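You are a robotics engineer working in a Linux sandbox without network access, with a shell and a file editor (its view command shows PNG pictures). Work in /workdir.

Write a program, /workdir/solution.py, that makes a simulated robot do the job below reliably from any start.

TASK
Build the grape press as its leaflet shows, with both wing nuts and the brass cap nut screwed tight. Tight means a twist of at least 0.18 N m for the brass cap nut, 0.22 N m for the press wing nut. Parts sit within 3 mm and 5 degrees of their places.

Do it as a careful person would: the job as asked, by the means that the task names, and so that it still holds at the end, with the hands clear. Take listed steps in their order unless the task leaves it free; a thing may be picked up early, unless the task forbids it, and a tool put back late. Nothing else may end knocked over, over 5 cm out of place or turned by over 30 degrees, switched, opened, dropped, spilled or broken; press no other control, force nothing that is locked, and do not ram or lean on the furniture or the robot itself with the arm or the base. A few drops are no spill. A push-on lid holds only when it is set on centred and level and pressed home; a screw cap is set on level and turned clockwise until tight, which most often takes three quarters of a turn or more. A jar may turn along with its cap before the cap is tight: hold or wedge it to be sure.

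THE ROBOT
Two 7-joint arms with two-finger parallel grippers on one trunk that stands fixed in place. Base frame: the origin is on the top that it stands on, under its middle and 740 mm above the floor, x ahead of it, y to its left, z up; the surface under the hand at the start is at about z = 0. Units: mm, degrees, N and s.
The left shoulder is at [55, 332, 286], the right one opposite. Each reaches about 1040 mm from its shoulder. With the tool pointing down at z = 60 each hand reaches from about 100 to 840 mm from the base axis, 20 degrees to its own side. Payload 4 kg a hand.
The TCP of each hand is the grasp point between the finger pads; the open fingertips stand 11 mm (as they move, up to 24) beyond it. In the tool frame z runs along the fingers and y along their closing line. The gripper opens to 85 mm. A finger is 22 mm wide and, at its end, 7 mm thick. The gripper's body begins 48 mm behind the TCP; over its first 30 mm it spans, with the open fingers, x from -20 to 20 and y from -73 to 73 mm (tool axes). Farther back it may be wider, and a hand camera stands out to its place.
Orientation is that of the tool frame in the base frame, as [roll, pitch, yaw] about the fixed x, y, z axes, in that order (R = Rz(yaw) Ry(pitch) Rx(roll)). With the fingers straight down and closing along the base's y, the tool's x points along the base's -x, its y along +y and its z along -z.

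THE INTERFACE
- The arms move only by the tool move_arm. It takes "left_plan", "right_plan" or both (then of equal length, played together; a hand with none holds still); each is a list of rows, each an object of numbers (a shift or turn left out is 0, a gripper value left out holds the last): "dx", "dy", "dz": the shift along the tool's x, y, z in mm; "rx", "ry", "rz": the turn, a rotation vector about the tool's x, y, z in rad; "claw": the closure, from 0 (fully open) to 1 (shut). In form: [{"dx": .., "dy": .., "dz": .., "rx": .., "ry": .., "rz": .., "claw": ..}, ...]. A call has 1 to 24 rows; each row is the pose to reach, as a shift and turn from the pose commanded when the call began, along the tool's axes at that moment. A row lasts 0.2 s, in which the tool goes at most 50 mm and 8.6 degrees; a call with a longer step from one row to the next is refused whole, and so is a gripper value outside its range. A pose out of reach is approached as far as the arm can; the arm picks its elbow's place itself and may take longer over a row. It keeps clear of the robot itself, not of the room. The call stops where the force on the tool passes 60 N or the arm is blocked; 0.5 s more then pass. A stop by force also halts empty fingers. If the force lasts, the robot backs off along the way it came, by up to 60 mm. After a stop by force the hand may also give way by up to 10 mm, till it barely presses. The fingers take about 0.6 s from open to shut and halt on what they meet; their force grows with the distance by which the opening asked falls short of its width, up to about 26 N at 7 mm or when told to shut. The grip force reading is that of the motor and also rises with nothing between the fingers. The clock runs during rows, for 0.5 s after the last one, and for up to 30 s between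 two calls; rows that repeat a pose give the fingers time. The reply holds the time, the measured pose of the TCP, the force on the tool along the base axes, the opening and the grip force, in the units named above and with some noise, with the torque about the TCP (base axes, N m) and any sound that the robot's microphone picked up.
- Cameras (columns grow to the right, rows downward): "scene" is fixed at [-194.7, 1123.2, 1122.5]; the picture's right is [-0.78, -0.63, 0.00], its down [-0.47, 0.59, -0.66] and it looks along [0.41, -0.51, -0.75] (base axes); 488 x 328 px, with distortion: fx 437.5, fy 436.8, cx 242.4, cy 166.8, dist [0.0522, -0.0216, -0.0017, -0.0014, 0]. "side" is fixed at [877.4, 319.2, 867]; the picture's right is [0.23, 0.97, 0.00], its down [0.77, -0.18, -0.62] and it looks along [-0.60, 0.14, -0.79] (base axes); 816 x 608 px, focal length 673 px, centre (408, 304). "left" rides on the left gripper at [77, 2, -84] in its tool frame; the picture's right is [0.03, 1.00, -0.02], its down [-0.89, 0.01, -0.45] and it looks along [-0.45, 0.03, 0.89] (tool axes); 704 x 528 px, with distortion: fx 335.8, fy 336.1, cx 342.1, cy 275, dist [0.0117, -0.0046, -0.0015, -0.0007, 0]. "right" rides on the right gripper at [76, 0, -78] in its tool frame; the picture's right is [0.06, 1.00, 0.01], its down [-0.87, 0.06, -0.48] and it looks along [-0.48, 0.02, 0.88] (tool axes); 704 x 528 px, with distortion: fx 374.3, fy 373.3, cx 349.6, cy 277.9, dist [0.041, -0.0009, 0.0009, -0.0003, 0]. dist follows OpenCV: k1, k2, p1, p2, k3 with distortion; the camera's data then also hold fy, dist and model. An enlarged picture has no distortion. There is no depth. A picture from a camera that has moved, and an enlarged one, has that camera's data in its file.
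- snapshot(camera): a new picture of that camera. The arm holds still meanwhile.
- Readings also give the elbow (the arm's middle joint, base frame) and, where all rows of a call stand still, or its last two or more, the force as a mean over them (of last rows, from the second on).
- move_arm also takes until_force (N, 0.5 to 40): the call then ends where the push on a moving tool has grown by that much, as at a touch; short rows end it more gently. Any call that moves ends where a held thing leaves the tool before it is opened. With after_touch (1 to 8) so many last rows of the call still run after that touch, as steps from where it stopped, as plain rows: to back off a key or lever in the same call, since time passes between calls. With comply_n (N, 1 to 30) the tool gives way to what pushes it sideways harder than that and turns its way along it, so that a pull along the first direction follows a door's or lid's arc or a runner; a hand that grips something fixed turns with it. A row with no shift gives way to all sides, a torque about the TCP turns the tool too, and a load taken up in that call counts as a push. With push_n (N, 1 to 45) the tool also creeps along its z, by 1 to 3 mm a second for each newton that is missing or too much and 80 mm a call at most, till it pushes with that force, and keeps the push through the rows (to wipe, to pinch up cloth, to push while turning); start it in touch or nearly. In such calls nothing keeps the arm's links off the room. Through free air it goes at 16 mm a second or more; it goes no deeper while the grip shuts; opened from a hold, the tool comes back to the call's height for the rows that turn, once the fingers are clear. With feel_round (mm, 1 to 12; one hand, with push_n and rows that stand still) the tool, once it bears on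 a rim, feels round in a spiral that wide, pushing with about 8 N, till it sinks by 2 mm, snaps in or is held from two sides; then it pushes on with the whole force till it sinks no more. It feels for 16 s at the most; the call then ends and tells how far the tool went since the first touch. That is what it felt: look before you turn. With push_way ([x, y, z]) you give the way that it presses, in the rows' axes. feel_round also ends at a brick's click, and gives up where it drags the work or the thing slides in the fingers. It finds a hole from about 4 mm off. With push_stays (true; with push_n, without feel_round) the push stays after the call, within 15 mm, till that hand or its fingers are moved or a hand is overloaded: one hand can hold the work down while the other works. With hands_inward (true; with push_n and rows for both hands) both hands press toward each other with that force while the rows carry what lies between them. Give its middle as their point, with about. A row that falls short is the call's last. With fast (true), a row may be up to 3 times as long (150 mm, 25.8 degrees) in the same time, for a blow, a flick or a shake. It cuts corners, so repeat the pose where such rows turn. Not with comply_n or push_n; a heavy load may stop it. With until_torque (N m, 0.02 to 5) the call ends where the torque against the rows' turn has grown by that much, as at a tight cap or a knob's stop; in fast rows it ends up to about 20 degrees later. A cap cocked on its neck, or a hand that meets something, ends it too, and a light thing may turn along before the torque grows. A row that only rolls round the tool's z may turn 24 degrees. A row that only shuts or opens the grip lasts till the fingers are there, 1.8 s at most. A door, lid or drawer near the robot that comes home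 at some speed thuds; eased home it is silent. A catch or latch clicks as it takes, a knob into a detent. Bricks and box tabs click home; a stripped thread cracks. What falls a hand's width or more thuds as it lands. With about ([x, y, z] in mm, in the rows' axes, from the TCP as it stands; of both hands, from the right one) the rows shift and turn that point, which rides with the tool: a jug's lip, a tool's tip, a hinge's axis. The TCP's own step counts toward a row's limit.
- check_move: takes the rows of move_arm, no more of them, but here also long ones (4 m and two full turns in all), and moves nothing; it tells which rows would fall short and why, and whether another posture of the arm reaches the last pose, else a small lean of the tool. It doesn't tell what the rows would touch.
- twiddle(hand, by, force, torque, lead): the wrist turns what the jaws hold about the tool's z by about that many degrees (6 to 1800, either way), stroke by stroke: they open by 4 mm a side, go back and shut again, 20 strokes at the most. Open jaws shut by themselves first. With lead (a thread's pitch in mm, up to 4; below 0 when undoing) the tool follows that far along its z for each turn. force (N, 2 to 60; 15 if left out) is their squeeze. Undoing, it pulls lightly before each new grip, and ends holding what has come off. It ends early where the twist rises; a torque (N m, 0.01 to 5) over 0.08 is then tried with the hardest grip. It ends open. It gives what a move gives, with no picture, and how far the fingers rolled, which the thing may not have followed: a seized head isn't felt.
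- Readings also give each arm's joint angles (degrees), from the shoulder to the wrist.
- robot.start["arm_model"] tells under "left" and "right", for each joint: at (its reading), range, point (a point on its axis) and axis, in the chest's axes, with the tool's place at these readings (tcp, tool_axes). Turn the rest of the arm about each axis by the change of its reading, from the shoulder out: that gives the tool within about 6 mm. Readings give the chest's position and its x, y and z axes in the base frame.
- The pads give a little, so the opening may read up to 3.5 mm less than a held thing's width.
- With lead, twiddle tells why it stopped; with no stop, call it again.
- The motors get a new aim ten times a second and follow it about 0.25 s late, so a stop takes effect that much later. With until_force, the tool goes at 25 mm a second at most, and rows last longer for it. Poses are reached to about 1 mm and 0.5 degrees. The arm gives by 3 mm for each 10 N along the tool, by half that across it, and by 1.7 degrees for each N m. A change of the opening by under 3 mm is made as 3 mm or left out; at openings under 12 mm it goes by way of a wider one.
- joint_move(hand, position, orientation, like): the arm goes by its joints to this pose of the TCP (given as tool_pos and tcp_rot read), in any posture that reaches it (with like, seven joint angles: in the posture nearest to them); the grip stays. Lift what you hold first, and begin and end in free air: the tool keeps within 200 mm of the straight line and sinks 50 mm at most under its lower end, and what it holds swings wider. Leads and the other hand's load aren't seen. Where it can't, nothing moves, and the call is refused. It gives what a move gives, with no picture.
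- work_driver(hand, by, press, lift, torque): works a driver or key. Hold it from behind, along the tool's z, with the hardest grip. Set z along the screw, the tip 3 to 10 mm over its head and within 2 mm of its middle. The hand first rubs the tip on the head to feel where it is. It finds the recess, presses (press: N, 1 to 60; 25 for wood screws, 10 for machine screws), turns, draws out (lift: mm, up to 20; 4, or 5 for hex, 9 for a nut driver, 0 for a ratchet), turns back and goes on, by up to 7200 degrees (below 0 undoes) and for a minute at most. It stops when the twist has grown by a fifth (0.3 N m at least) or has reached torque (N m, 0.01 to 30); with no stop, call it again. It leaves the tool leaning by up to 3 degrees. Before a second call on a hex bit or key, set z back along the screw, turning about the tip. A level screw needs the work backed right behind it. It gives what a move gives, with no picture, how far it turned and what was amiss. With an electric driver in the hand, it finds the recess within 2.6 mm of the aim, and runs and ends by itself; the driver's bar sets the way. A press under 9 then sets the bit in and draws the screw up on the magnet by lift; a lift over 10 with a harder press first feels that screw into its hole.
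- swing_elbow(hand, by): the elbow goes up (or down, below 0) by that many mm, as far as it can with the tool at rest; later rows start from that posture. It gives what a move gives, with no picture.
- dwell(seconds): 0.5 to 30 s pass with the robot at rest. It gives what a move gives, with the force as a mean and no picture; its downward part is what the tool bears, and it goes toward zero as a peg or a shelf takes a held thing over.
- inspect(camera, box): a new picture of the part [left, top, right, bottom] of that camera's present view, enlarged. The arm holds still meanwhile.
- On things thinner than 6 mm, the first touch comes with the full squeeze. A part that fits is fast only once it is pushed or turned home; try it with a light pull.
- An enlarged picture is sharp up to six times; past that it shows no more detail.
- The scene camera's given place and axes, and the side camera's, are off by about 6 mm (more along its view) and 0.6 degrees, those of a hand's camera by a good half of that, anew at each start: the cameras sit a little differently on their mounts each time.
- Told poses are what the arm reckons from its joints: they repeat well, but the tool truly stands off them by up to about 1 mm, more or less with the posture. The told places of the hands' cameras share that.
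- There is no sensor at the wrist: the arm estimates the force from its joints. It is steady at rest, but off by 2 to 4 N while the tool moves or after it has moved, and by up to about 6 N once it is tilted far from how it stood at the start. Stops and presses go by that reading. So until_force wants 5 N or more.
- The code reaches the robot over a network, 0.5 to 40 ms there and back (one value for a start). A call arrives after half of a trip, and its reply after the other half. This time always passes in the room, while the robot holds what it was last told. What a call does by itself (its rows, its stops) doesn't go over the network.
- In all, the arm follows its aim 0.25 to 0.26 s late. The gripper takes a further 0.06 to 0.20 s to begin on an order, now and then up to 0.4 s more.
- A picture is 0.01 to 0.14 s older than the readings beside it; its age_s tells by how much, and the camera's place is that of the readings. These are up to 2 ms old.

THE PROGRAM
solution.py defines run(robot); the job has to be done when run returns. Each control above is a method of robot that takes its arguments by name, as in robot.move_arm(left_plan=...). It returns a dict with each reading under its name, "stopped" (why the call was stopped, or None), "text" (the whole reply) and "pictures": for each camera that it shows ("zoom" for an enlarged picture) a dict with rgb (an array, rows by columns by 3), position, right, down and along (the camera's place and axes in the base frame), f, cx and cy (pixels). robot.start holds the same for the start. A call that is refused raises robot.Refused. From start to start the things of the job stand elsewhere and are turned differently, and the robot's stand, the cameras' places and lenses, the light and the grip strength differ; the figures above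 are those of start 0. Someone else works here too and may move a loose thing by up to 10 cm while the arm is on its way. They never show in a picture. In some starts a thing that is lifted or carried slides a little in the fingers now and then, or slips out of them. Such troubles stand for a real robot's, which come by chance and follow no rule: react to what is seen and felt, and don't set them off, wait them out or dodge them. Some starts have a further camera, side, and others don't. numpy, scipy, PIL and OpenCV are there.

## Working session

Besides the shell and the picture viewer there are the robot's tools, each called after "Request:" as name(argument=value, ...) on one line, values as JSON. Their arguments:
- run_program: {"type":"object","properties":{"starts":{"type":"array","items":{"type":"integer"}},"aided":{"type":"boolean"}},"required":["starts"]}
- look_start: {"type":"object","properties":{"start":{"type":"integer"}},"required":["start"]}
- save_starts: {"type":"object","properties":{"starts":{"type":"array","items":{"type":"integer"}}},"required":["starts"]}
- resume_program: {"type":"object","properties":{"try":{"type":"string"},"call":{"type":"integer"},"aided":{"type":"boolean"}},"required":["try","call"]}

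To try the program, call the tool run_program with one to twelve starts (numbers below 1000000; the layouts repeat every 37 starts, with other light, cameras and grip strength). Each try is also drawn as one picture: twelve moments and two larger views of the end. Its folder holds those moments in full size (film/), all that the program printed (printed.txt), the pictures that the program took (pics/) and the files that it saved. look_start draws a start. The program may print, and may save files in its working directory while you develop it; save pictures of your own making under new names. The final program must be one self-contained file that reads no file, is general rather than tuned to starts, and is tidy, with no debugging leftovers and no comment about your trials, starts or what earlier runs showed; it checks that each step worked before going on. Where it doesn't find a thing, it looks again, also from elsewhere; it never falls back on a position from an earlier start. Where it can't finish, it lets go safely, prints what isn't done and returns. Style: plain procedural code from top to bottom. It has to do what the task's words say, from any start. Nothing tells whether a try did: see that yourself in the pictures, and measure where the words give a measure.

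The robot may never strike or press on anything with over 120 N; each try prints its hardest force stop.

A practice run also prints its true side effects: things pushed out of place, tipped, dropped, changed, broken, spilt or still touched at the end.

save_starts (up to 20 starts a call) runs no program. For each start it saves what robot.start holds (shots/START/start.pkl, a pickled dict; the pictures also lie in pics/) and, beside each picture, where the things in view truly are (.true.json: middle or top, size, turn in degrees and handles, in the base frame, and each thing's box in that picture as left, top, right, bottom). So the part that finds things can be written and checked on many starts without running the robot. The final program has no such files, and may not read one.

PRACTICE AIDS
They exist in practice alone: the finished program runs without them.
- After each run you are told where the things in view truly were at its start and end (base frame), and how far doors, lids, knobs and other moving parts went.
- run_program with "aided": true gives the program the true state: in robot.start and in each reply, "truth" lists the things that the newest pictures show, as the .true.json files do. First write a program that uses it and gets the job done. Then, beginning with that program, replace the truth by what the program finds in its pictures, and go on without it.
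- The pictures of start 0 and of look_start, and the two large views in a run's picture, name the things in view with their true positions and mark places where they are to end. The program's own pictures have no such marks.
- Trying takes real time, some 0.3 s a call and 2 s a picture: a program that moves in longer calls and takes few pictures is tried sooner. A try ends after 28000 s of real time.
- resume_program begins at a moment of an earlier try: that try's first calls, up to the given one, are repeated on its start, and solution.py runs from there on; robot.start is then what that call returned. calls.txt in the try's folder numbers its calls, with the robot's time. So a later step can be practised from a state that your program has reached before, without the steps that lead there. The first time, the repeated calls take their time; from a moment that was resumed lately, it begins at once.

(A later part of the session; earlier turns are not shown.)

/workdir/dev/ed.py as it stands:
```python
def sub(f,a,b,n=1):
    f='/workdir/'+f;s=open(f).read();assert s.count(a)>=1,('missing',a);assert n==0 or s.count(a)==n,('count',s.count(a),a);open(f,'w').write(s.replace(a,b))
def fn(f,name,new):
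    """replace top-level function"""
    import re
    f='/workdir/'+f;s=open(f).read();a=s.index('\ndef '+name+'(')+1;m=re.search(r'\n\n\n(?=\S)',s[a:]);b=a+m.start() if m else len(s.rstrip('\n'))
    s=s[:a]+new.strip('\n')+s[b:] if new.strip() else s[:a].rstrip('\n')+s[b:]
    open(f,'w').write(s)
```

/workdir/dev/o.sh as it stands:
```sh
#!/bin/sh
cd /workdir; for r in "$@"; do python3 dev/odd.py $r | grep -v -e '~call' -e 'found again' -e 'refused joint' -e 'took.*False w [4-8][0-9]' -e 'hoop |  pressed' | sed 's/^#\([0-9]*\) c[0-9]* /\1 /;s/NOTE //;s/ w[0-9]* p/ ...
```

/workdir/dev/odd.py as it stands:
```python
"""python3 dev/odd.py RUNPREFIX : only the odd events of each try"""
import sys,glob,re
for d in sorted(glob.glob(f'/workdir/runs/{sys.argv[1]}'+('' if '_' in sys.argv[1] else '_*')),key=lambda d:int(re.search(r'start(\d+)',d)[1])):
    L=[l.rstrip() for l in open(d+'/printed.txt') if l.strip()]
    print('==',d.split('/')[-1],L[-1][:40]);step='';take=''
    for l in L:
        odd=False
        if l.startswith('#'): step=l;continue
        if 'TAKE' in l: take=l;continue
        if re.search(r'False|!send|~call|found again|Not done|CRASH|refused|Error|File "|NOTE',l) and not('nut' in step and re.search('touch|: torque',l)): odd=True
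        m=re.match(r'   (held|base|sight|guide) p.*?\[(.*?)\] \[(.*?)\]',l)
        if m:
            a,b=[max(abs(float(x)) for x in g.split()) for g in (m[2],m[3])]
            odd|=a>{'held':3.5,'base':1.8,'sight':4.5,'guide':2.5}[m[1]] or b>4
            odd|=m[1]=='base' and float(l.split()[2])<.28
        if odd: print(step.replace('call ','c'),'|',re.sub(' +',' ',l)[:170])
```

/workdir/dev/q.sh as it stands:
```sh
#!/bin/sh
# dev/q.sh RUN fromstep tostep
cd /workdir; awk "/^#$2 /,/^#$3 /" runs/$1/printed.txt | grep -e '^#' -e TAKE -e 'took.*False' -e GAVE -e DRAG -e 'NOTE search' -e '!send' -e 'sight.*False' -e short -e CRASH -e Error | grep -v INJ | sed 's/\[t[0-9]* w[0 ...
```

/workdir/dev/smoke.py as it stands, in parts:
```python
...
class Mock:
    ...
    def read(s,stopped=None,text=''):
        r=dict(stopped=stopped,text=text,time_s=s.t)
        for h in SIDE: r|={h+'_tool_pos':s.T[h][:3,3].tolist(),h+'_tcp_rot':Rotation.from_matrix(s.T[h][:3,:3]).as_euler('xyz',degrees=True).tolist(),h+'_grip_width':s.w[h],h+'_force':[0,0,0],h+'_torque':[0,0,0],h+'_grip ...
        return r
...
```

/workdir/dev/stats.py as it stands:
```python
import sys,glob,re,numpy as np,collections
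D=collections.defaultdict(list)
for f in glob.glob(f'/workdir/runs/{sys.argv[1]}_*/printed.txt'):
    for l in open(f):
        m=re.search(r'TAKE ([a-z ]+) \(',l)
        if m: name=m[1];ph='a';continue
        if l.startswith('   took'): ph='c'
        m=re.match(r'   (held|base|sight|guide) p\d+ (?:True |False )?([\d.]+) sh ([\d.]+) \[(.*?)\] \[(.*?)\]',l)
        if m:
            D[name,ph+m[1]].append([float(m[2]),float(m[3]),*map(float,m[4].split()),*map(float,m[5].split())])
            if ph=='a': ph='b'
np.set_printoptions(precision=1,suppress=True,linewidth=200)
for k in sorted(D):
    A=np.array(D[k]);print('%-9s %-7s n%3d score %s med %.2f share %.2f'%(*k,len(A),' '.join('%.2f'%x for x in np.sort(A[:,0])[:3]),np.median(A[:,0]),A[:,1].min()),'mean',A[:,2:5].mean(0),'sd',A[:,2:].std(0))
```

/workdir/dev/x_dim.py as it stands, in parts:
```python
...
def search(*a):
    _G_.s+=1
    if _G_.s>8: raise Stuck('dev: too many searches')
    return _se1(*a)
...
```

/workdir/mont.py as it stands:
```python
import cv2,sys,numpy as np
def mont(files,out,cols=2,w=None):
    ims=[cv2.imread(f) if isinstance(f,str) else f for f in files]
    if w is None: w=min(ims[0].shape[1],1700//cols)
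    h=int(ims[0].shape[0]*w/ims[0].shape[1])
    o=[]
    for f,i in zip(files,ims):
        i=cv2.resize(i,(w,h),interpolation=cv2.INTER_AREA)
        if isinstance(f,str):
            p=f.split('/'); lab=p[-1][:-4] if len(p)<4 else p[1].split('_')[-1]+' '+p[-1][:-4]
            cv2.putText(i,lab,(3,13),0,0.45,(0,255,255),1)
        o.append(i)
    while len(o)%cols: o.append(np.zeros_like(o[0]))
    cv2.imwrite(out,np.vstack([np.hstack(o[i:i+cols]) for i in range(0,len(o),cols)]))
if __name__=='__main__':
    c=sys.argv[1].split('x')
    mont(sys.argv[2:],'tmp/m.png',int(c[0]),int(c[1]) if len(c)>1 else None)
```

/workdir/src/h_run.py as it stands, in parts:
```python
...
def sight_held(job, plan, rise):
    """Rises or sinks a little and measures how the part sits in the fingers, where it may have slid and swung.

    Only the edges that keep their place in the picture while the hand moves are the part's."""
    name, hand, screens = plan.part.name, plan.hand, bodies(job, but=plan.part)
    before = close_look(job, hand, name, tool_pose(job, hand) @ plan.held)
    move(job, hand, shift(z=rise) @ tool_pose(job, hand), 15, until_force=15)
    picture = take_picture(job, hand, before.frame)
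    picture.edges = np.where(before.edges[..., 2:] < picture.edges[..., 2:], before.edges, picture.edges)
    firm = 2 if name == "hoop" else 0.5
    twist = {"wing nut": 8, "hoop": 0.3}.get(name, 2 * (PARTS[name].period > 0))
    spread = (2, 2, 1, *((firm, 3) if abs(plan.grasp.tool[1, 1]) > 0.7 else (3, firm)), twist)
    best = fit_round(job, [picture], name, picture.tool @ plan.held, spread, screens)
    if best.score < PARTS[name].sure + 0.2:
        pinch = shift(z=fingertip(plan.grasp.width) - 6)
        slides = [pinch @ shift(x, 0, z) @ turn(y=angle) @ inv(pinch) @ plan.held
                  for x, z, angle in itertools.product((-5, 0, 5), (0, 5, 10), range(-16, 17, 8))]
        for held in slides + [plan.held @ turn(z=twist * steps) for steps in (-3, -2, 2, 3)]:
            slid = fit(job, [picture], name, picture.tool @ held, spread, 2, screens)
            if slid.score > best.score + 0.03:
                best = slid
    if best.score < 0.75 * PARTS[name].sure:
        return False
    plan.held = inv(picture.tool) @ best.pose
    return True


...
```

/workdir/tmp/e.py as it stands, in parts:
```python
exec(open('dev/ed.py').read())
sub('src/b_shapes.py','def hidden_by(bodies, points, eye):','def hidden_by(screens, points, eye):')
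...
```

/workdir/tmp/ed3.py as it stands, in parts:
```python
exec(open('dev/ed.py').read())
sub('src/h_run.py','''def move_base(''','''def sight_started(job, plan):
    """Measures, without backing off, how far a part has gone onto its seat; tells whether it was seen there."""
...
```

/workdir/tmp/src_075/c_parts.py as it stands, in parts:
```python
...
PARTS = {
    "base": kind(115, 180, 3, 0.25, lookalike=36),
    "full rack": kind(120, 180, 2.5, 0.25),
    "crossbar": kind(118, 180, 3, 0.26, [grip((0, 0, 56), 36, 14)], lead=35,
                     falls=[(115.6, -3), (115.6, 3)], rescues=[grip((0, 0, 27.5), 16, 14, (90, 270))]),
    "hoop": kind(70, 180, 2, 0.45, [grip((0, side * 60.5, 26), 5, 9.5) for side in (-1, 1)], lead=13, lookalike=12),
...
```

```bash
cd /workdir; cp -r src tmp/src_075; grep -H "Not done\|CRASH" runs/075_*/printed.txt | cut -c1-100; grep -c "tight True" runs/075_*/printed.txt | tr '\n' ' '; echo; W=140 dev/o.sh 075 | grep -v " tw t" | head -50; python3 dev/stats.py 075 | cut -c1-52 | grep "^stave\|^wing\|^hoop\|^cap"
```

```text
runs/075_start183/printed.txt:3 runs/075_start184/printed.txt:3 runs/075_start186/printed.txt:3 runs/075_start188/printed.txt:3 runs/075_start189/printed.txt:3 runs/075_start190/printed.txt:3 
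== 075_start183 [t1573 p179] END
== 075_start184 [t1920 p214] END
0 strainer | took t205.6 False w 14.2 0.1 [-1.6, -1.3, -1.7]
0 strainer | sight p32 False 0.02 sh 1.00 [-12.3 -10.5 0.1] [0. 0. 0.]
0 strainer | [t262 p36] search [ 181. -163.] p33 0.01 [ 182 -162 -6] L0
0 strainer | [t339 p43] search [ 181. -163.] p36 0.63 [ 147 -200 -5] L0 p40 0.69 [ 148 -198 -3] L0
7 stave | left 10 until_force row 9: touch (222.6 43.9 129.5 y-49.2 l1.0)
7 stave | left 10 until_force row 8: touch (223.4 42.5 128.8 y-49.3 l0.5)
7 stave | left 10 until_force row 6: touch (219.8 44.7 135.0 y-46.6 l1.1)
7 stave | left 10 until_force row 6: touch (221.6 46.1 134.4 y-46.0 l1.5)
7 stave | left 10 until_force row 6: touch (219.1 44.0 133.9 y-46.3 l3.0)
7 stave | held p104 0.41 sh 0.91 [-5.9 -1.8 -0.1] [-1. 3.6 0.8] w 0.2
7 stave | left 10 until_force row 6: touch (221.9 43.4 134.7 y-46.8 l6.8)
7 stave | left 9 until_force row 5: touch (218.3 47.3 134.0 y-46.3 l6.7)
== 075_start186 [t1654 p178] END
== 075_start188 [t1948 p203] END
1 stave | held p44 0.53 sh 0.91 [-0. 2. -5.1] [ 2. 0.3 -0. ] w 0.1
13 washer | took t756.9 False w 13.2 0.1 [-1.4, -0.9, -1.1]
14 washer | sight p121 False 0.01 sh 1.00 [-10.9 9.8 0. ] [0. 0. 0.]
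14 washer | [t832 p125] search [ 256. -437.] p122 0.00 [ 256 -439 2] L0
14 washer | [t919 p132] search [ 256. -437.] p125 0.72 [ 269 -505 2] L0 p129 0.67 [ 269 -505 4] L0
== 075_start189 [t1925 p200] END
9 stave | sight p89 True 0.64 sh 0.92 [ 2.2 1.1 -0.2] [ 0.7 -1.3 -5.1]
11 hoop | took t786.2 False w 14.4 0.1 [0.4, 0.4, -1.9]
11 hoop | sight p103 False 0.01 sh 0.99 [ 0.4 0.1 -0.4] [ 0. -0. 3.]
11 hoop | [t831 p107] search [ 489. -150.] p104 0.00 [ 487 -151 11] L0
11 hoop | [t922 p114] search [ 489. -150.] p107 0.78 [ 467 -208 10] L0 p111 0.78 [ 467 -208 12] L0
== 075_start190 [t1596 p173] END
cap nut   aguide  n  6 score 0.24 0.34 0.35 med 0.36
cap nut   bguide  n  6 score 0.59 0.60 0.63 med 0.64
cap nut   bsight  n  6 score 0.61 0.62 0.75 med 0.76
cap nut   cbase   n  6 score 0.44 0.46 0.50 med 0.51
cap nut   cheld   n  6 score 0.56 0.56 0.61 med 0.61
cap nut   csight  n  6 score 0.71 0.72 0.74 med 0.76
hoop      asight  n  8 score 0.01 0.57 0.58 med 0.66
hoop      bguide  n  7 score 0.01 0.60 0.61 med 0.62
hoop      cbase   n  6 score 0.46 0.46 0.47 med 0.47
hoop      cheld   n  6 score 0.51 0.52 0.55 med 0.56
hoop      csight  n  6 score 0.61 0.61 0.62 med 0.64
stave     asight  n 61 score 0.41 0.43 0.43 med 0.58
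stave     bguide  n 61 score 0.37 0.42 0.45 med 0.57
stave     cbase   n 67 score 0.43 0.43 0.44 med 0.50
stave     cheld   n 67 score 0.33 0.34 0.37 med 0.52
stave     csight  n 61 score 0.38 0.45 0.47 med 0.63
wing nut  asight  n 17 score 0.68 0.69 0.69 med 0.73
wing nut  bguide  n 17 score 0.63 0.64 0.65 med 0.69
wing nut  cbase   n 12 score 0.56 0.59 0.62 med 0.67
wing nut  cheld   n 12 score 0.61 0.65 0.65 med 0.68
wing nut  csight  n 17 score 0.52 0.69 0.69 med 0.74
```

```bash
cd /workdir && dev/q.sh 075_start184 6 8 | cut -c1-150 | head -70
```

```text
#6 call 270 stave
[p79] TAKE stave (339 361 -0 y-88 l1.1) left cost 2 w 10 tilt 0 (339 363 95 y91 l1.1) -> (303 123 116 y-46 l0.0)
 short -0 [0 0.5]
#7 call 295 stave
[p85] TAKE stave (340 297 0 y-88 l0.3) left cost 1 w 10 tilt 0 (340 297 96 y-88 l0.3) -> (221 43 116 y-46 l0.0)
 left 10 until_force row 9: touch (222 43 129 y-49 l1.0) 
 short 12 [ 0 -0.2]
 left 10 until_force row 8: touch (223 42 128 y-49 l0.5) 
 short 11 [ 0 -0.3]
 left 10 until_force row 6: touch (219 44 135 y-46 l1.1) 
 short 19 [ 0 -1.1]
 left 10 until_force row 6: touch (221 46 134 y-46 l1.5) 
 short 19 [ 0 -0.5]
 left 10 until_force row 6: touch (219 44 133 y-46 l3.0) 
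 short 19 [ 0 -0.5]
 left 10 until_force row 6: touch (221 43 134 y-46 l6.8) 
 short 19 [-0. -0.3]
 left 9 until_force row 5: touch (218 47 134 y-46 l6.7) 
 short 19 [ 0 -0.6]
 short 0 [0 0.3]
[p109] TAKE stave (338 298 0 y-88 l0.2) right cost 5 w 10 tilt 0 (338 298 96 y91 l0.2) -> (221 43 115 y133 l0.1)
 short -0 [0 0.1]
#8 call 393 stave
```

```bash
cd /workdir && sed -n '/^#7 call/,/^#8 call/p' runs/075_start184/printed.txt | grep "held\|base\|guide" | tr -s ' ' | cut -c1-90 | head -12; cat dev/v.py | head -20; python3 dev/v.py 075_start184 3x520 89 92 95
```

```text
 guide p86 0.49 sh 0.91 [1.3 0.4 0.1] [ 0.1 -0. 0.3]
 base p87 0.50 sh 0.65 [ 1.1 -0.2 -0.2] [ 0. -0. -0.]
 held p89 0.34 sh 0.92 [-0. -0.1 -0.8] [ 0.5 -1.1 2.7] w 0.2
 base p90 0.50 sh 0.69 [-0.4 0.2 -0.2] [-0. -0. -0.]
 held p92 0.33 sh 0.92 [-1.2 -0. -0. ] [0.1 0.7 0.4] w 0.2
 base p93 0.51 sh 0.68 [-0.1 0.1 -0.2] [ 0. -0. 0.]
 held p95 0.38 sh 0.82 [1.8 1.9 1.5] [ 0.7 0.2 -2.9] w 0.2
 base p96 0.50 sh 0.67 [ 0.3 -0.7 -0.3] [-0. -0. -0.1]
 held p98 0.40 sh 0.83 [-2.1 -0.5 0.1] [-0.4 1.4 -0.4] w 0.2
 base p99 0.50 sh 0.68 [0. 0.5 0.2] [ 0. -0. 0.2]
 held p101 0.38 sh 0.95 [-2.6 0.1 0.3] [0.1 1.9 0.1] w 0.2
 base p102 0.51 sh 0.69 [-0.2 -0.3 -0. ] [ 0. -0. -0.1]
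import sys
exec(open('/workdir/dev/lib.py').read())
run=glob.glob(f'/workdir/runs/{sys.argv[1]}')[0]
F=sorted(glob.glob(run+'/pics/*zoom.png'),key=lambda f:int(f.split('/')[-1].split('_')[0]))
try:
    L=pickle.load(open(run+'/log.pkl','rb'));F=F[len(F)-len(L['pics']):]
except Exception as e: print(e)
import subprocess
subprocess.run(['python3','/workdir/mont.py',sys.argv[2]]+[F[int(i)] for i in sys.argv[3:]])
```

View /workdir/tmp/m.png

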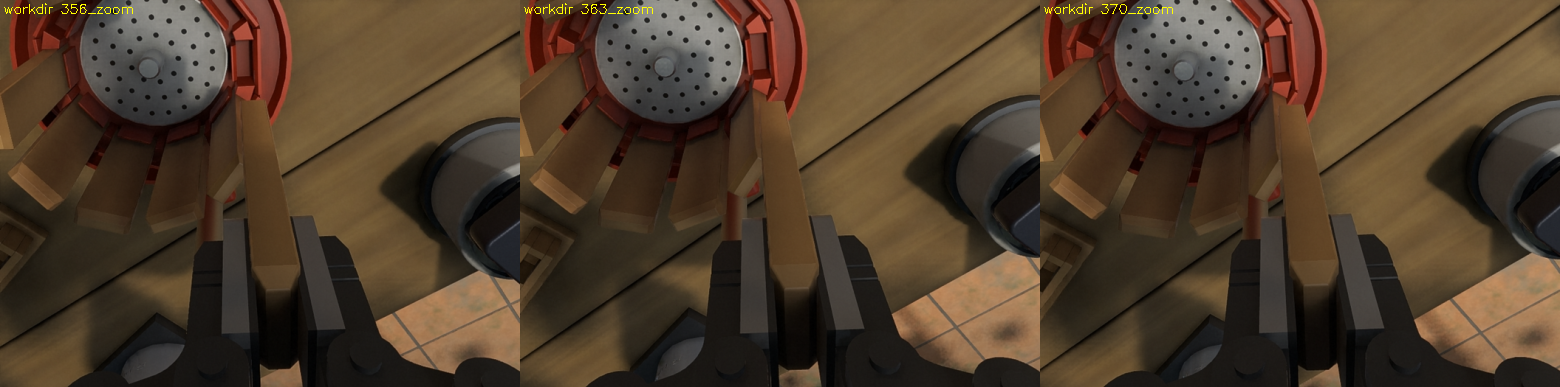

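```bash
cd /workdir && python3 - <<'E'
import glob,re,numpy as np,collections
D=collections.defaultdict(list)
for f in sum((glob.glob(f'runs/{r}_*/printed.txt') for r in('053','054','064','070','075')),[]):
    L=open(f).read().split('\n');first=False
    for i,l in enumerate(L):
        m=re.search(r'TAKE ([a-z ]+) \(.* w (\d+) ',l)
        if m: name=m[1]+(' wide' if int(m[2])>20 and m[1]=='stave' else '');first=True
        m=re.match(r'   held p\d+ ([\d.]+) sh ([\d.]+) \[(.*?)\] \[(.*?)\]',l)
        if m and first:
            first=False;s=[float(x.split()[1]) for x in L[i:i+5] if x.startswith('   short')]
            D[name].append([float(m[1]),*map(float,m[4].split()),s[0] if s else 0,int(f.split('start')[1][:3])])
np.set_printoptions(precision=2,suppress=True,linewidth=200)
for k in ('stave','stave wide','handle'):
    A=np.array(D[k]);print(k,len(A),'twist',np.percentile(A[:,3],[0,1,5,50,95,99,100]),'misses',(A[:,4]>7).sum());print(A[(A[:,4]>7)|(abs(A[:,3])>2)])
E
```

```text
stave 411 twist [-1.2 -0.8 -0.6  0.   0.6  0.8  2.7] misses 3
[[   0.47    0.      0.9    -0.     19.3   116.  ]
 [   0.31    0.6     8.1    -0.3  1000.    144.  ]
 [   0.34    0.5    -1.1     2.7    12.4   184.  ]]
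stave wide 131 twist [-0.9  -0.57 -0.4   0.    0.35  0.5   0.8 ] misses 0
[]
handle 52 twist [-0.4  -0.35 -0.2   0.    0.3   0.35  0.4 ] misses 1
[[  0.46   0.1    0.4   -0.1    8.5  111.  ]]
```

```bash
cd /workdir && python3 - <<'E'
exec(open('dev/ed.py').read())
sub('src/h_run.py','''twist = {"wing nut": 8, "hoop": 0.3}.get(name, 2 * (PARTS[name].period > 0))''','''twist = {"wing nut": 8, "crossbar": 2}.get(name, 0.3)''')
E
./mk.sh dev/x_log.py
```

```text
1909 solution.py
```

Request:
run_program(starts=[191,192,193,194,195,196,197,198,199,200,201,202])

```text
start 191: the program ran to its end; ended at 1602 s after 767 calls; force stops 0; side effects: none; picture: runs/076_start191/film.png
truly, at the start (base frame, mm): grape press base middle [341.0, -25.0, 91.0], turned -86.0 degrees; strainer disc middle [123.0, -178.0, 8.0], turned -148.0 degrees; oak stave middle [169.0, 184.0, 55.0], turned 121.0 degrees; oak stave middle [204.0, 205.0, 55.0], turned -61.0 degrees; oak stave middle [238.0, 226.0, 55.0], turned 121.0 degrees; oak stave middle [273.0, 247.0, 55.0], turned 121.0 degrees; oak stave middle [308.0, 268.0, 55.0], turned 121.0 degrees; oak stave middle [202.0, 129.0, 55.0], turned 121.0 degrees; oak stave middle [237.0, 150.0, 55.0], turned 121.0 degrees; oak stave middle [272.0, 172.0, 55.0], turned 121.0 degrees; oak stave middle [306.0, 193.0, 55.0], turned 121.0 degrees; oak stave middle [341.0, 214.0, 55.0], turned 119.0 degrees; basket hoop middle [560.0, -212.0, 13.0], turned -69.0 degrees; press crossbar middle [476.0, 238.0, 45.0], turned -63.0 degrees; spindle handle middle [509.0, 36.0, 3.0], turned 1.0 degrees; thick washer middle [262.0, -314.0, 1.0], turned -6.0 degrees
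truly, at the end (base frame, mm): grape press base middle [341.0, -25.0, 91.0], turned -87.0 degrees; strainer disc middle [352.0, -25.0, 37.0], turned -124.0 degrees; oak stave middle [321.0, -71.0, 74.0], turned -32.0 degrees; oak stave middle [403.0, -4.0, 74.0], turned 112.0 degrees; oak stave middle [297.0, -10.0, 74.0], turned -105.0 degrees; oak stave middle [316.0, 19.0, 74.0], turned -141.0 degrees; oak stave middle [348.0, 32.0, 74.0], turned 3.0 degrees; oak stave middle [354.0, -80.0, 74.0], turned -177.0 degrees; oak stave middle [387.0, -66.0, 74.0], turned 40.0 degrees; oak stave middle [382.0, 23.0, 74.0], turned 147.0 degrees; oak stave middle [405.0, -38.0, 74.0], turned 76.0 degrees; oak stave middle [299.0, -44.0, 74.0], turned 111.0 degrees; basket hoop middle [351.0, -24.0, 126.0], turned -86.0 degrees; press crossbar middle [350.0, -24.0, 156.0], turned -86.0 degrees; spindle handle middle [350.0, -24.0, 191.0], turned -87.0 degrees; thick washer middle [356.0, -123.0, 170.0], turned -82.0 degrees

start 192: the program ran to its end; ended at 1653 s after 791 calls; force stops 0; side effects: none; picture: runs/076_start192/film.png
truly, at the start (base frame, mm): grape press base middle [311.0, -71.0, 87.0], turned -65.0 degrees; strainer disc middle [133.0, -209.0, 4.0], turned 4.0 degrees; oak stave middle [38.0, 182.0, 51.0], turned 99.0 degrees; oak stave middle [78.0, 188.0, 51.0], turned 99.0 degrees; oak stave middle [119.0, 194.0, 51.0], turned 99.0 degrees; oak stave middle [159.0, 201.0, 51.0], turned 99.0 degrees; oak stave middle [200.0, 207.0, 51.0], turned 98.0 degrees; oak stave middle [48.0, 118.0, 51.0], turned 99.0 degrees; oak stave middle [88.0, 124.0, 51.0], turned 99.0 degrees; oak stave middle [129.0, 131.0, 51.0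], turned 102.0 degrees; oak stave middle [169.0, 137.0, 51.0], turned 99.0 degrees; oak stave middle [210.0, 144.0, 51.0], turned 99.0 degrees; basket hoop middle [565.0, -144.0, 8.0], turned -155.0 degrees; press crossbar middle [293.0, 212.0, 41.0], turned -54.0 degrees; spindle handle middle [454.0, 11.0, -1.0], turned 135.0 degrees; thick washer middle [357.0, -227.0, -4.0], turned 95.0 degrees
truly, at the end (base frame, mm): grape press base middle [311.0, -71.0, 87.0], turned -65.0 degrees; strainer disc middle [320.0, -68.0, 33.0], turned 9.0 degrees; oak stave middle [264.0, -74.0, 70.0], turned 97.0 degrees; oak stave middle [361.0, -28.0, 70.0], turned 133.0 degrees; oak stave middle [278.0, -106.0, 70.0], turned 133.0 degrees; oak stave middle [271.0, -41.0, 70.0], turned 61.0 degrees; oak stave middle [331.0, -12.0, 70.0], turned -11.0 degrees; oak stave middle [369.0, -95.0, 70.0], turned 61.0 degrees; oak stave middle [344.0, -119.0, 70.0], turned -155.0 degrees; oak stave middle [309.0, -123.0, 70.0], turned 170.0 degrees; oak stave middle [296.0, -16.0, 70.0], turned 25.0 degrees; oak stave middle [376.0, -60.0, 70.0], turned -83.0 degrees; basket hoop middle [320.0, -67.0, 123.0], turned 114.0 degrees; press crossbar middle [320.0, -67.0, 154.0], turned -65.0 degrees; spindle handle middle [320.0, -67.0, 188.0], turned 115.0 degrees; thick washer middle [278.0, 24.0, 168.0], turned 61.0 degrees

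start 193: the program ran to its end; ended at 2015 s after 893 calls; force stops 0; side effects: none; picture: runs/076_start193/film.png
truly, at the start (base frame, mm): grape press base middle [294.0, 58.0, 83.0], turned -91.0 degrees; strainer disc middle [204.0, -141.0, 3.0], turned -171.0 degrees; oak stave middle [486.0, 350.0, 48.0], turned 57.0 degrees; oak stave middle [519.0, 329.0, 48.0], turned 57.0 degrees; oak stave middle [552.0, 307.0, 48.0], turned 55.0 degrees; oak stave middle [585.0, 286.0, 48.0], turned -125.0 degrees; oak stave middle [618.0, 265.0, 48.0], turned 57.0 degrees; oak stave middle [453.0, 298.0, 48.0], turned 57.0 degrees; oak stave middle [486.0, 277.0, 48.0], turned 57.0 degrees; oak stave middle [519.0, 256.0, 48.0], turned 57.0 degrees; oak stave middle [552.0, 234.0, 48.0], turned 57.0 degrees; oak stave middle [585.0, 213.0, 48.0], turned 57.0 degrees; basket hoop middle [397.0, -202.0, 7.0], turned -64.0 degrees; press crossbar middle [291.0, 301.0, 39.0], turned 164.0 degrees; spindle handle middle [473.0, -20.0, -1.0], turned -66.0 degrees; thick washer middle [137.0, -19.0, -4.0], turned -4.0 degrees
truly, at the end (base frame, mm): grape press base middle [294.0, 58.0, 83.0], turned -91.0 degrees; strainer disc middle [304.0, 56.0, 31.0], turned 28.0 degrees; oak stave middle [355.0, 40.0, 67.0], turned 71.0 degrees; oak stave middle [252.0, 42.0, 67.0], turned -73.0 degrees; oak stave middle [253.0, 74.0, 67.0], turned -108.0 degrees; oak stave middle [272.0, 102.0, 67.0], turned 35.0 degrees; oak stave middle [336.0, 101.0, 67.0], turned -37.0 degrees; oak stave middle [356.0, 73.0, 67.0], turned -73.0 degrees; oak stave middle [303.0, 3.0, 67.0], turned 179.0 degrees; oak stave middle [335.0, 13.0, 67.0], turned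 35.0 degrees; oak stave middle [271.0, 14.0, 67.0], turned 143.0 degrees; oak stave middle [304.0, 112.0, 67.0], turned -1.0 degrees; basket hoop middle [304.0, 57.0, 117.0], turned 89.0 degrees; press crossbar middle [303.0, 58.0, 147.0], turned -91.0 degrees; spindle handle middle [302.0, 58.0, 180.0], turned -91.0 degrees; thick washer middle [305.0, 152.0, 160.0], turned -59.0 degrees

start 194: the program ran to its end; ended at 1844 s after 873 calls; force stops 0; side effects: none; picture: runs/076_start194/film.png
truly, at the start (base frame, mm): grape press base middle [162.0, 560.0, 94.0], turned -90.0 degrees; strainer disc middle [-18.0, 439.0, 10.0], turned 155.0 degrees; oak stave middle [-10.0, 800.0, 57.0], turned -84.0 degrees; oak stave middle [31.0, 802.0, 57.0], turned 93.0 degrees; oak stave middle [90.0, 805.0, 57.0], turned 92.0 degrees; oak stave middle [114.0, 806.0, 57.0], turned 93.0 degrees; oak stave middle [155.0, 808.0, 57.0], turned 93.0 degrees; oak stave middle [-7.0, 735.0, 57.0], turned -85.0 degrees; oak stave middle [34.0, 737.0, 57.0], turned 93.0 degrees; oak stave middle [75.0, 739.0, 57.0], turned 93.0 degrees; oak stave middle [117.0, 741.0, 57.0], turned 93.0 degrees; oak stave middle [158.0, 743.0, 57.0], turned 93.0 degrees; basket hoop middle [373.0, 376.0, 14.0], turned -66.0 degrees; press crossbar middle [293.0, 793.0, 48.0], turned -66.0 degrees; spindle handle middle [348.0, 627.0, 5.0], turned -178.0 degrees; thick washer middle [160.0, 340.0, 2.0], turned -106.0 degrees
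truly, at the end (base frame, mm): grape press base middle [162.0, 561.0, 94.0], turned -90.0 degrees; strainer disc middle [174.0, 560.0, 40.0], turned 15.0 degrees; oak stave middle [119.0, 543.0, 77.0], turned 108.0 degrees; oak stave middle [139.0, 607.0, 77.0], turned 36.0 degrees; oak stave middle [206.0, 607.0, 77.0], turned 144.0 degrees; oak stave middle [173.0, 618.0, 77.0], turned 180.0 degrees; oak stave middle [227.0, 578.0, 77.0], turned 108.0 degrees; oak stave middle [139.0, 515.0, 77.0], turned -36.0 degrees; oak stave middle [173.0, 504.0, 77.0], turned 0.0 degrees; oak stave middle [206.0, 515.0, 77.0], turned 36.0 degrees; oak stave middle [226.0, 542.0, 77.0], turned 72.0 degrees; oak stave middle [119.0, 578.0, 77.0], turned 72.0 degrees; basket hoop middle [172.0, 561.0, 130.0], turned -90.0 degrees; press crossbar middle [173.0, 562.0, 161.0], turned 90.0 degrees; spindle handle middle [173.0, 562.0, 196.0], turned -90.0 degrees; thick washer middle [173.0, 460.0, 175.0], turned -138.0 degrees

start 195: the program ran to its end; ended at 1849 s after 836 calls; force stops 0; side effects: none; picture: runs/076_start195/film.png
truly, at the start (base frame, mm): grape press base middle [274.0, -113.0, 84.0], turned -121.0 degrees; strainer disc middle [74.0, -142.0, 5.0], turned 80.0 degrees; oak stave middle [145.0, 214.0, 49.0], turned 59.0 degrees; oak stave middle [179.0, 194.0, 49.0], turned 59.0 degrees; oak stave middle [212.0, 173.0, 49.0], turned 59.0 degrees; oak stave middle [245.0, 153.0, 49.0], turned 59.0 degrees; oak stave middle [279.0, 133.0, 49.0], turned -125.0 degrees; oak stave middle [113.0, 162.0, 49.0], turned -125.0 degrees; oak stave middle [146.0, 141.0, 49.0], turned -118.0 degrees; oak stave middle [180.0, 121.0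, 49.0], turned 59.0 degrees; oak stave middle [213.0, 100.0, 49.0], turned 59.0 degrees; oak stave middle [247.0, 80.0, 49.0], turned 59.0 degrees; basket hoop middle [387.0, -355.0, 9.0], turned -114.0 degrees; press crossbar middle [505.0, -20.0, 41.0], turned -88.0 degrees; spindle handle middle [467.0, -196.0, 0.0], turned 38.0 degrees; thick washer middle [253.0, -284.0, -3.0], turned 23.0 degrees
truly, at the end (base frame, mm): grape press base middle [274.0, -113.0, 84.0], turned -121.0 degrees; strainer disc middle [282.0, -118.0, 33.0], turned -112.0 degrees; oak stave middle [287.0, -172.0, 68.0], turned 5.0 degrees; oak stave middle [254.0, -164.0, 68.0], turned 149.0 degrees; oak stave middle [317.0, -159.0, 68.0], turned 41.0 degrees; oak stave middle [277.0, -64.0, 68.0], turned 5.0 degrees; oak stave middle [331.0, -97.0, 68.0], turned 113.0 degrees; oak stave middle [310.0, -72.0, 68.0], turned 149.0 degrees; oak stave middle [246.0, -77.0, 68.0], turned -139.0 degrees; oak stave middle [232.0, -139.0, 68.0], turned 113.0 degrees; oak stave middle [230.0, -106.0, 68.0], turned 77.0 degrees; oak stave middle [334.0, -130.0, 68.0], turned 77.0 degrees; basket hoop middle [281.0, -118.0, 118.0], turned -121.0 degrees; press crossbar middle [282.0, -118.0, 148.0], turned 59.0 degrees; spindle handle middle [283.0, -118.0, 181.0], turned -122.0 degrees; thick washer middle [331.0, -36.0, 161.0], turned 78.0 degrees

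start 196: the program ran to its end; ended at 1575 s after 792 calls; force stops 0; side effects: none; picture: runs/076_start196/film.png
truly, at the start (base frame, mm): grape press base middle [392.0, 326.0, 89.0], turned -96.0 degrees; strainer disc middle [493.0, 75.0, 9.0], turned 157.0 degrees; oak stave middle [681.0, 656.0, 54.0], turned 3.0 degrees; oak stave middle [682.0, 616.0, 54.0], turned -179.0 degrees; oak stave middle [683.0, 576.0, 54.0], turned 2.0 degrees; oak stave middle [685.0, 537.0, 54.0], turned 179.0 degrees; oak stave middle [686.0, 497.0, 54.0], turned 2.0 degrees; oak stave middle [619.0, 654.0, 54.0], turned 2.0 degrees; oak stave middle [620.0, 614.0, 54.0], turned 2.0 degrees; oak stave middle [621.0, 575.0, 54.0], turned 3.0 degrees; oak stave middle [622.0, 535.0, 54.0], turned 2.0 degrees; oak stave middle [623.0, 496.0, 54.0], turned 2.0 degrees; basket hoop middle [333.0, 54.0, 13.0], turned 161.0 degrees; press crossbar middle [358.0, 606.0, 45.0], turned 145.0 degrees; spindle handle middle [546.0, 308.0, 4.0], turned 43.0 degrees; thick washer middle [190.0, 257.0, 1.0], turned -156.0 degrees
truly, at the end (base frame, mm): grape press base middle [392.0, 326.0, 89.0], turned -96.0 degrees; strainer disc middle [402.0, 326.0, 37.0], turned 171.0 degrees; oak stave middle [439.0, 366.0, 73.0], turned 137.0 degrees; oak stave middle [452.0, 303.0, 73.0], turned -114.0 degrees; oak stave middle [408.0, 379.0, 73.0], turned 174.0 degrees; oak stave middle [375.0, 373.0, 73.0], turned -150.0 degrees; oak stave middle [349.0, 314.0, 73.0], turned -78.0 degrees; oak stave middle [456.0, 336.0, 73.0], turned 102.0 degrees; oak stave middle [429.0, 278.0, 73.0], turned 30.0 degrees; oak stave middle [365.0, 285.0, 73.0], turned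 -43.0 degrees; oak stave middle [352.0, 348.0, 73.0], turned -114.0 degrees; oak stave middle [396.0, 271.0, 73.0], turned 174.0 degrees; basket hoop middle [402.0, 326.0, 123.0], turned -96.0 degrees; press crossbar middle [401.0, 325.0, 153.0], turned -96.0 degrees; spindle handle middle [401.0, 325.0, 187.0], turned -96.0 degrees; thick washer middle [412.0, 421.0, 167.0], turned 55.0 degrees

start 197: the program ran to its end; ended at 1598 s after 771 calls; force stops 0; side effects: none; picture: runs/076_start197/film.png
truly, at the start (base frame, mm): grape press base middle [402.0, 314.0, 85.0], turned -117.0 degrees; strainer disc middle [287.0, 71.0, 6.0], turned -108.0 degrees; oak stave middle [701.0, 600.0, 51.0], turned -26.0 degrees; oak stave middle [685.0, 564.0, 51.0], turned -23.0 degrees; oak stave middle [670.0, 529.0, 51.0], turned -23.0 degrees; oak stave middle [655.0, 493.0, 51.0], turned -23.0 degrees; oak stave middle [640.0, 457.0, 51.0], turned -23.0 degrees; oak stave middle [645.0, 624.0, 51.0], turned -23.0 degrees; oak stave middle [629.0, 588.0, 51.0], turned 156.0 degrees; oak stave middle [614.0, 553.0, 51.0], turned -23.0 degrees; oak stave middle [599.0, 517.0, 51.0], turned -23.0 degrees; oak stave middle [567.0, 470.0, 51.0], turned -23.0 degrees; basket hoop middle [459.0, 109.0, 10.0], turned -91.0 degrees; press crossbar middle [405.0, 552.0, 42.0], turned -161.0 degrees; spindle handle middle [560.0, 273.0, 2.0], turned 95.0 degrees; thick washer middle [118.0, 149.0, -1.0], turned -176.0 degrees
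truly, at the end (base frame, mm): grape press base middle [402.0, 314.0, 85.0], turned -117.0 degrees; strainer disc middle [412.0, 310.0, 34.0], turned 85.0 degrees; oak stave middle [464.0, 302.0, 69.0], turned -99.0 degrees; oak stave middle [419.0, 257.0, 69.0], turned 9.0 degrees; oak stave middle [402.0, 363.0, 69.0], turned 9.0 degrees; oak stave middle [363.0, 285.0, 69.0], turned -63.0 degrees; oak stave middle [358.0, 318.0, 69.0], turned -99.0 degrees; oak stave middle [458.0, 334.0, 69.0], turned 117.0 degrees; oak stave middle [373.0, 347.0, 69.0], turned 46.0 degrees; oak stave middle [387.0, 262.0, 69.0], turned 152.0 degrees; oak stave middle [449.0, 272.0, 69.0], turned 45.0 degrees; oak stave middle [435.0, 357.0, 69.0], turned 154.0 degrees; basket hoop middle [412.0, 309.0, 119.0], turned 62.0 degrees; press crossbar middle [412.0, 309.0, 148.0], turned -117.0 degrees; spindle handle middle [412.0, 309.0, 181.0], turned -117.0 degrees; thick washer middle [453.0, 394.0, 162.0], turned 169.0 degrees

start 198: the program ran to its end; ended at 1645 s after 802 calls; force stops 0; side effects: none; picture: runs/076_start198/film.png
truly, at the start (base frame, mm): grape press base middle [382.0, 442.0, 97.0], turned -87.0 degrees; strainer disc middle [220.0, 246.0, 12.0], turned -17.0 degrees; oak stave middle [245.0, 703.0, 60.0], turned 82.0 degrees; oak stave middle [287.0, 697.0, 60.0], turned 82.0 degrees; oak stave middle [328.0, 691.0, 60.0], turned 82.0 degrees; oak stave middle [370.0, 685.0, 60.0], turned 82.0 degrees; oak stave middle [411.0, 679.0, 60.0], turned 82.0 degrees; oak stave middle [236.0, 638.0, 60.0], turned 82.0 degrees; oak stave middle [277.0, 632.0, 60.0], turned 82.0 degrees; oak stave middle [319.0, 626.0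, 60.0], turned 82.0 degrees; oak stave middle [360.0, 620.0, 60.0], turned 82.0 degrees; oak stave middle [402.0, 614.0, 60.0], turned 82.0 degrees; basket hoop middle [497.0, 238.0, 16.0], turned 78.0 degrees; press crossbar middle [652.0, 668.0, 50.0], turned 70.0 degrees; spindle handle middle [524.0, 418.0, 7.0], turned 70.0 degrees; thick washer middle [337.0, 98.0, 4.0], turned 42.0 degrees
truly, at the end (base frame, mm): grape press base middle [382.0, 442.0, 97.0], turned -87.0 degrees; strainer disc middle [393.0, 443.0, 42.0], turned 26.0 degrees; oak stave middle [390.0, 501.0, 80.0], turned 3.0 degrees; oak stave middle [361.0, 394.0, 80.0], turned 147.0 degrees; oak stave middle [337.0, 457.0, 80.0], turned -105.0 degrees; oak stave middle [447.0, 463.0, 80.0], turned -69.0 degrees; oak stave middle [396.0, 385.0, 80.0], turned -177.0 degrees; oak stave middle [339.0, 422.0, 80.0], turned -69.0 degrees; oak stave middle [430.0, 397.0, 80.0], turned 39.0 degrees; oak stave middle [357.0, 488.0, 80.0], turned 39.0 degrees; oak stave middle [449.0, 428.0, 80.0], turned -105.0 degrees; oak stave middle [425.0, 491.0, 80.0], turned -33.0 degrees; basket hoop middle [394.0, 442.0, 133.0], turned -87.0 degrees; press crossbar middle [393.0, 444.0, 165.0], turned -87.0 degrees; spindle handle middle [394.0, 444.0, 200.0], turned -87.0 degrees; thick washer middle [398.0, 342.0, 179.0], turned 65.0 degrees

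start 199: the program ran to its end; ended at 1492 s after 752 calls; force stops 0; side effects: none; picture: runs/076_start199/film.png
truly, at the start (base frame, mm): grape press base middle [368.0, 127.0, 92.0], turned -126.0 degrees; strainer disc middle [303.0, -92.0, 7.0], turned 68.0 degrees; oak stave middle [659.0, 464.0, 54.0], turned 7.0 degrees; oak stave middle [664.0, 423.0, 54.0], turned 7.0 degrees; oak stave middle [669.0, 381.0, 54.0], turned 7.0 degrees; oak stave middle [671.0, 358.0, 54.0], turned -174.0 degrees; oak stave middle [679.0, 299.0, 54.0], turned 7.0 degrees; oak stave middle [594.0, 456.0, 54.0], turned 7.0 degrees; oak stave middle [599.0, 415.0, 54.0], turned 7.0 degrees; oak stave middle [604.0, 373.0, 54.0], turned 7.0 degrees; oak stave middle [609.0, 332.0, 54.0], turned 7.0 degrees; oak stave middle [614.0, 291.0, 54.0], turned 7.0 degrees; basket hoop middle [149.0, 138.0, 11.0], turned 5.0 degrees; press crossbar middle [431.0, 351.0, 45.0], turned -33.0 degrees; spindle handle middle [578.0, 129.0, 2.0], turned 78.0 degrees; thick washer middle [139.0, -93.0, -1.0], turned 7.0 degrees
truly, at the end (base frame, mm): grape press base middle [368.0, 127.0, 92.0], turned -126.0 degrees; strainer disc middle [377.0, 120.0, 36.0], turned 53.0 degrees; oak stave middle [376.0, 178.0, 74.0], turned 0.0 degrees; oak stave middle [322.0, 103.0, 74.0], turned -72.0 degrees; oak stave middle [342.0, 167.0, 74.0], turned 36.0 degrees; oak stave middle [410.0, 167.0, 74.0], turned 144.0 degrees; oak stave middle [431.0, 139.0, 74.0], turned 108.0 degrees; oak stave middle [431.0, 103.0, 74.0], turned 72.0 degrees; oak stave middle [410.0, 74.0, 74.0], turned 36.0 degrees; oak stave middle [376.0, 63.0, 74.0], turned 0.0 degrees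; oak stave middle [322.0, 138.0, 74.0], turned -108.0 degrees; basket hoop middle [377.0, 121.0, 127.0], turned 53.0 degrees; press crossbar middle [377.0, 121.0, 159.0], turned 54.0 degrees; spindle handle middle [377.0, 120.0, 194.0], turned -126.0 degrees; thick washer middle [436.0, 203.0, 173.0], turned 91.0 degrees; thick washer middle [318.0, 39.0, 173.0], turned 86.0 degrees

start 200: the program ran to its end; ended at 1724 s after 835 calls; force stops 0; side effects: none; picture: runs/076_start200/film.png
truly, at the start (base frame, mm): grape press base middle [336.0, 370.0, 90.0], turned -11.0 degrees; strainer disc middle [162.0, 186.0, 5.0], turned 85.0 degrees; oak stave middle [328.0, 583.0, 53.0], turned 76.0 degrees; oak stave middle [387.0, 570.0, 53.0], turned 75.0 degrees; oak stave middle [426.0, 562.0, 53.0], turned 77.0 degrees; oak stave middle [448.0, 552.0, 53.0], turned 76.0 degrees; oak stave middle [489.0, 542.0, 53.0], turned 76.0 degrees; oak stave middle [312.0, 520.0, 53.0], turned 76.0 degrees; oak stave middle [335.0, 515.0, 53.0], turned 78.0 degrees; oak stave middle [392.0, 499.0, 53.0], turned 76.0 degrees; oak stave middle [433.0, 489.0, 53.0], turned 76.0 degrees; oak stave middle [473.0, 479.0, 53.0], turned 76.0 degrees; basket hoop middle [415.0, 100.0, 10.0], turned 83.0 degrees; press crossbar middle [608.0, 507.0, 43.0], turned -111.0 degrees; spindle handle middle [508.0, 208.0, 0.0], turned 160.0 degrees; thick washer middle [145.0, 27.0, -3.0], turned -56.0 degrees
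truly, at the end (base frame, mm): grape press base middle [336.0, 369.0, 90.0], turned -11.0 degrees; strainer disc middle [338.0, 380.0, 35.0], turned 164.0 degrees; oak stave middle [310.0, 329.0, 72.0], turned -29.0 degrees; oak stave middle [345.0, 322.0, 72.0], turned 7.0 degrees; oak stave middle [282.0, 391.0, 72.0], turned -101.0 degrees; oak stave middle [366.0, 429.0, 72.0], turned -29.0 degrees; oak stave middle [332.0, 436.0, 72.0], turned 7.0 degrees; oak stave middle [288.0, 355.0, 73.0], turned -65.0 degrees; oak stave middle [394.0, 368.0, 72.0], turned -101.0 degrees; oak stave middle [377.0, 337.0, 72.0], turned 43.0 degrees; oak stave middle [390.0, 403.0, 72.0], turned 115.0 degrees; oak stave middle [299.0, 421.0, 72.0], turned 43.0 degrees; basket hoop middle [339.0, 379.0, 125.0], turned 170.0 degrees; press crossbar middle [337.0, 379.0, 157.0], turned 168.0 degrees; spindle handle middle [338.0, 379.0, 192.0], turned 169.0 degrees; thick washer middle [240.0, 399.0, 171.0], turned -128.0 degrees

start 201: the program ran to its end; ended at 1869 s after 861 calls; force stops 0; side effects: none; picture: runs/076_start201/film.png
truly, at the start (base frame, mm): grape press base middle [380.0, 8.0, 86.0], turned -91.0 degrees; strainer disc middle [124.0, 25.0, 3.0], turned 66.0 degrees; oak stave middle [458.0, 425.0, 50.0], turned 40.0 degrees; oak stave middle [484.0, 394.0, 50.0], turned 40.0 degrees; oak stave middle [511.0, 363.0, 50.0], turned -141.0 degrees; oak stave middle [537.0, 332.0, 50.0], turned 40.0 degrees; oak stave middle [563.0, 301.0, 50.0], turned 40.0 degrees; oak stave middle [409.0, 383.0, 50.0], turned 40.0 degrees; oak stave middle [436.0, 352.0, 50.0], turned 40.0 degrees; oak stave middle [462.0, 321.0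, 50.0], turned 40.0 degrees; oak stave middle [488.0, 290.0, 50.0], turned 40.0 degrees; oak stave middle [515.0, 259.0, 50.0], turned 40.0 degrees; basket hoop middle [487.0, -192.0, 8.0], turned -70.0 degrees; press crossbar middle [214.0, 212.0, 41.0], turned 23.0 degrees; spindle handle middle [546.0, 8.0, -1.0], turned 88.0 degrees; thick washer middle [357.0, -277.0, -4.0], turned -108.0 degrees
truly, at the end (base frame, mm): grape press base middle [379.0, 8.0, 86.0], turned -91.0 degrees; strainer disc middle [390.0, 6.0, 32.0], turned -16.0 degrees; oak stave middle [422.0, -38.0, 69.0], turned 35.0 degrees; oak stave middle [442.0, -10.0, 69.0], turned -109.0 degrees; oak stave middle [336.0, -8.0, 69.0], turned 107.0 degrees; oak stave middle [356.0, -37.0, 69.0], turned 143.0 degrees; oak stave middle [389.0, -49.0, 69.0], turned -1.0 degrees; oak stave middle [358.0, 54.0, 69.0], turned -144.0 degrees; oak stave middle [423.0, 52.0, 69.0], turned -37.0 degrees; oak stave middle [443.0, 24.0, 69.0], turned -73.0 degrees; oak stave middle [336.0, 26.0, 69.0], turned -110.0 degrees; oak stave middle [391.0, 64.0, 69.0], turned 179.0 degrees; basket hoop middle [390.0, 8.0, 121.0], turned 90.0 degrees; press crossbar middle [389.0, 8.0, 152.0], turned 89.0 degrees; spindle handle middle [389.0, 7.0, 186.0], turned 89.0 degrees; thick washer middle [391.0, 106.0, 166.0], turned 137.0 degrees

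start 202: the program ran to its end; ended at 1702 s after 820 calls; force stops 0; side effects: none; picture: runs/076_start202/film.png
truly, at the start (base frame, mm): grape press base middle [294.0, -93.0, 84.0], turned -90.0 degrees; strainer disc middle [-2.0, -141.0, 2.0], turned 116.0 degrees; oak stave middle [525.0, 197.0, 48.0], turned -52.0 degrees; oak stave middle [494.0, 172.0, 48.0], turned -52.0 degrees; oak stave middle [462.0, 147.0, 48.0], turned -52.0 degrees; oak stave middle [431.0, 122.0, 48.0], turned -52.0 degrees; oak stave middle [399.0, 97.0, 48.0], turned 131.0 degrees; oak stave middle [486.0, 247.0, 48.0], turned -55.0 degrees; oak stave middle [455.0, 222.0, 48.0], turned -52.0 degrees; oak stave middle [423.0, 197.0, 48.0], turned -52.0 degrees; oak stave middle [391.0, 172.0, 48.0], turned -52.0 degrees; oak stave middle [360.0, 147.0, 48.0], turned -52.0 degrees; basket hoop middle [396.0, -340.0, 6.0], turned 177.0 degrees; press crossbar middle [154.0, 172.0, 39.0], turned -149.0 degrees; spindle handle middle [485.0, -137.0, -3.0], turned 104.0 degrees; thick washer middle [212.0, -334.0, -6.0], turned -157.0 degrees
truly, at the end (base frame, mm): grape press base middle [294.0, -93.0, 84.0], turned -90.0 degrees; strainer disc middle [304.0, -92.0, 31.0], turned 57.0 degrees; oak stave middle [337.0, -137.0, 67.0], turned -144.0 degrees; oak stave middle [272.0, -138.0, 67.0], turned -36.0 degrees; oak stave middle [357.0, -76.0, 67.0], turned -72.0 degrees; oak stave middle [252.0, -111.0, 67.0], turned -72.0 degrees; oak stave middle [305.0, -149.0, 67.0], turned 180.0 degrees; oak stave middle [337.0, -47.0, 67.0], turned -35.0 degrees; oak stave middle [357.0, -110.0, 67.0], turned 72.0 degrees; oak stave middle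 [253.0, -76.0, 67.0], turned 72.0 degrees; oak stave middle [272.0, -48.0, 67.0], turned -144.0 degrees; oak stave middle [304.0, -37.0, 67.0], turned 1.0 degrees; basket hoop middle [305.0, -93.0, 118.0], turned 90.0 degrees; press crossbar middle [305.0, -92.0, 149.0], turned -90.0 degrees; spindle handle middle [305.0, -93.0, 183.0], turned -90.0 degrees; thick washer middle [305.0, -190.0, 163.0], turned 154.0 degrees
```

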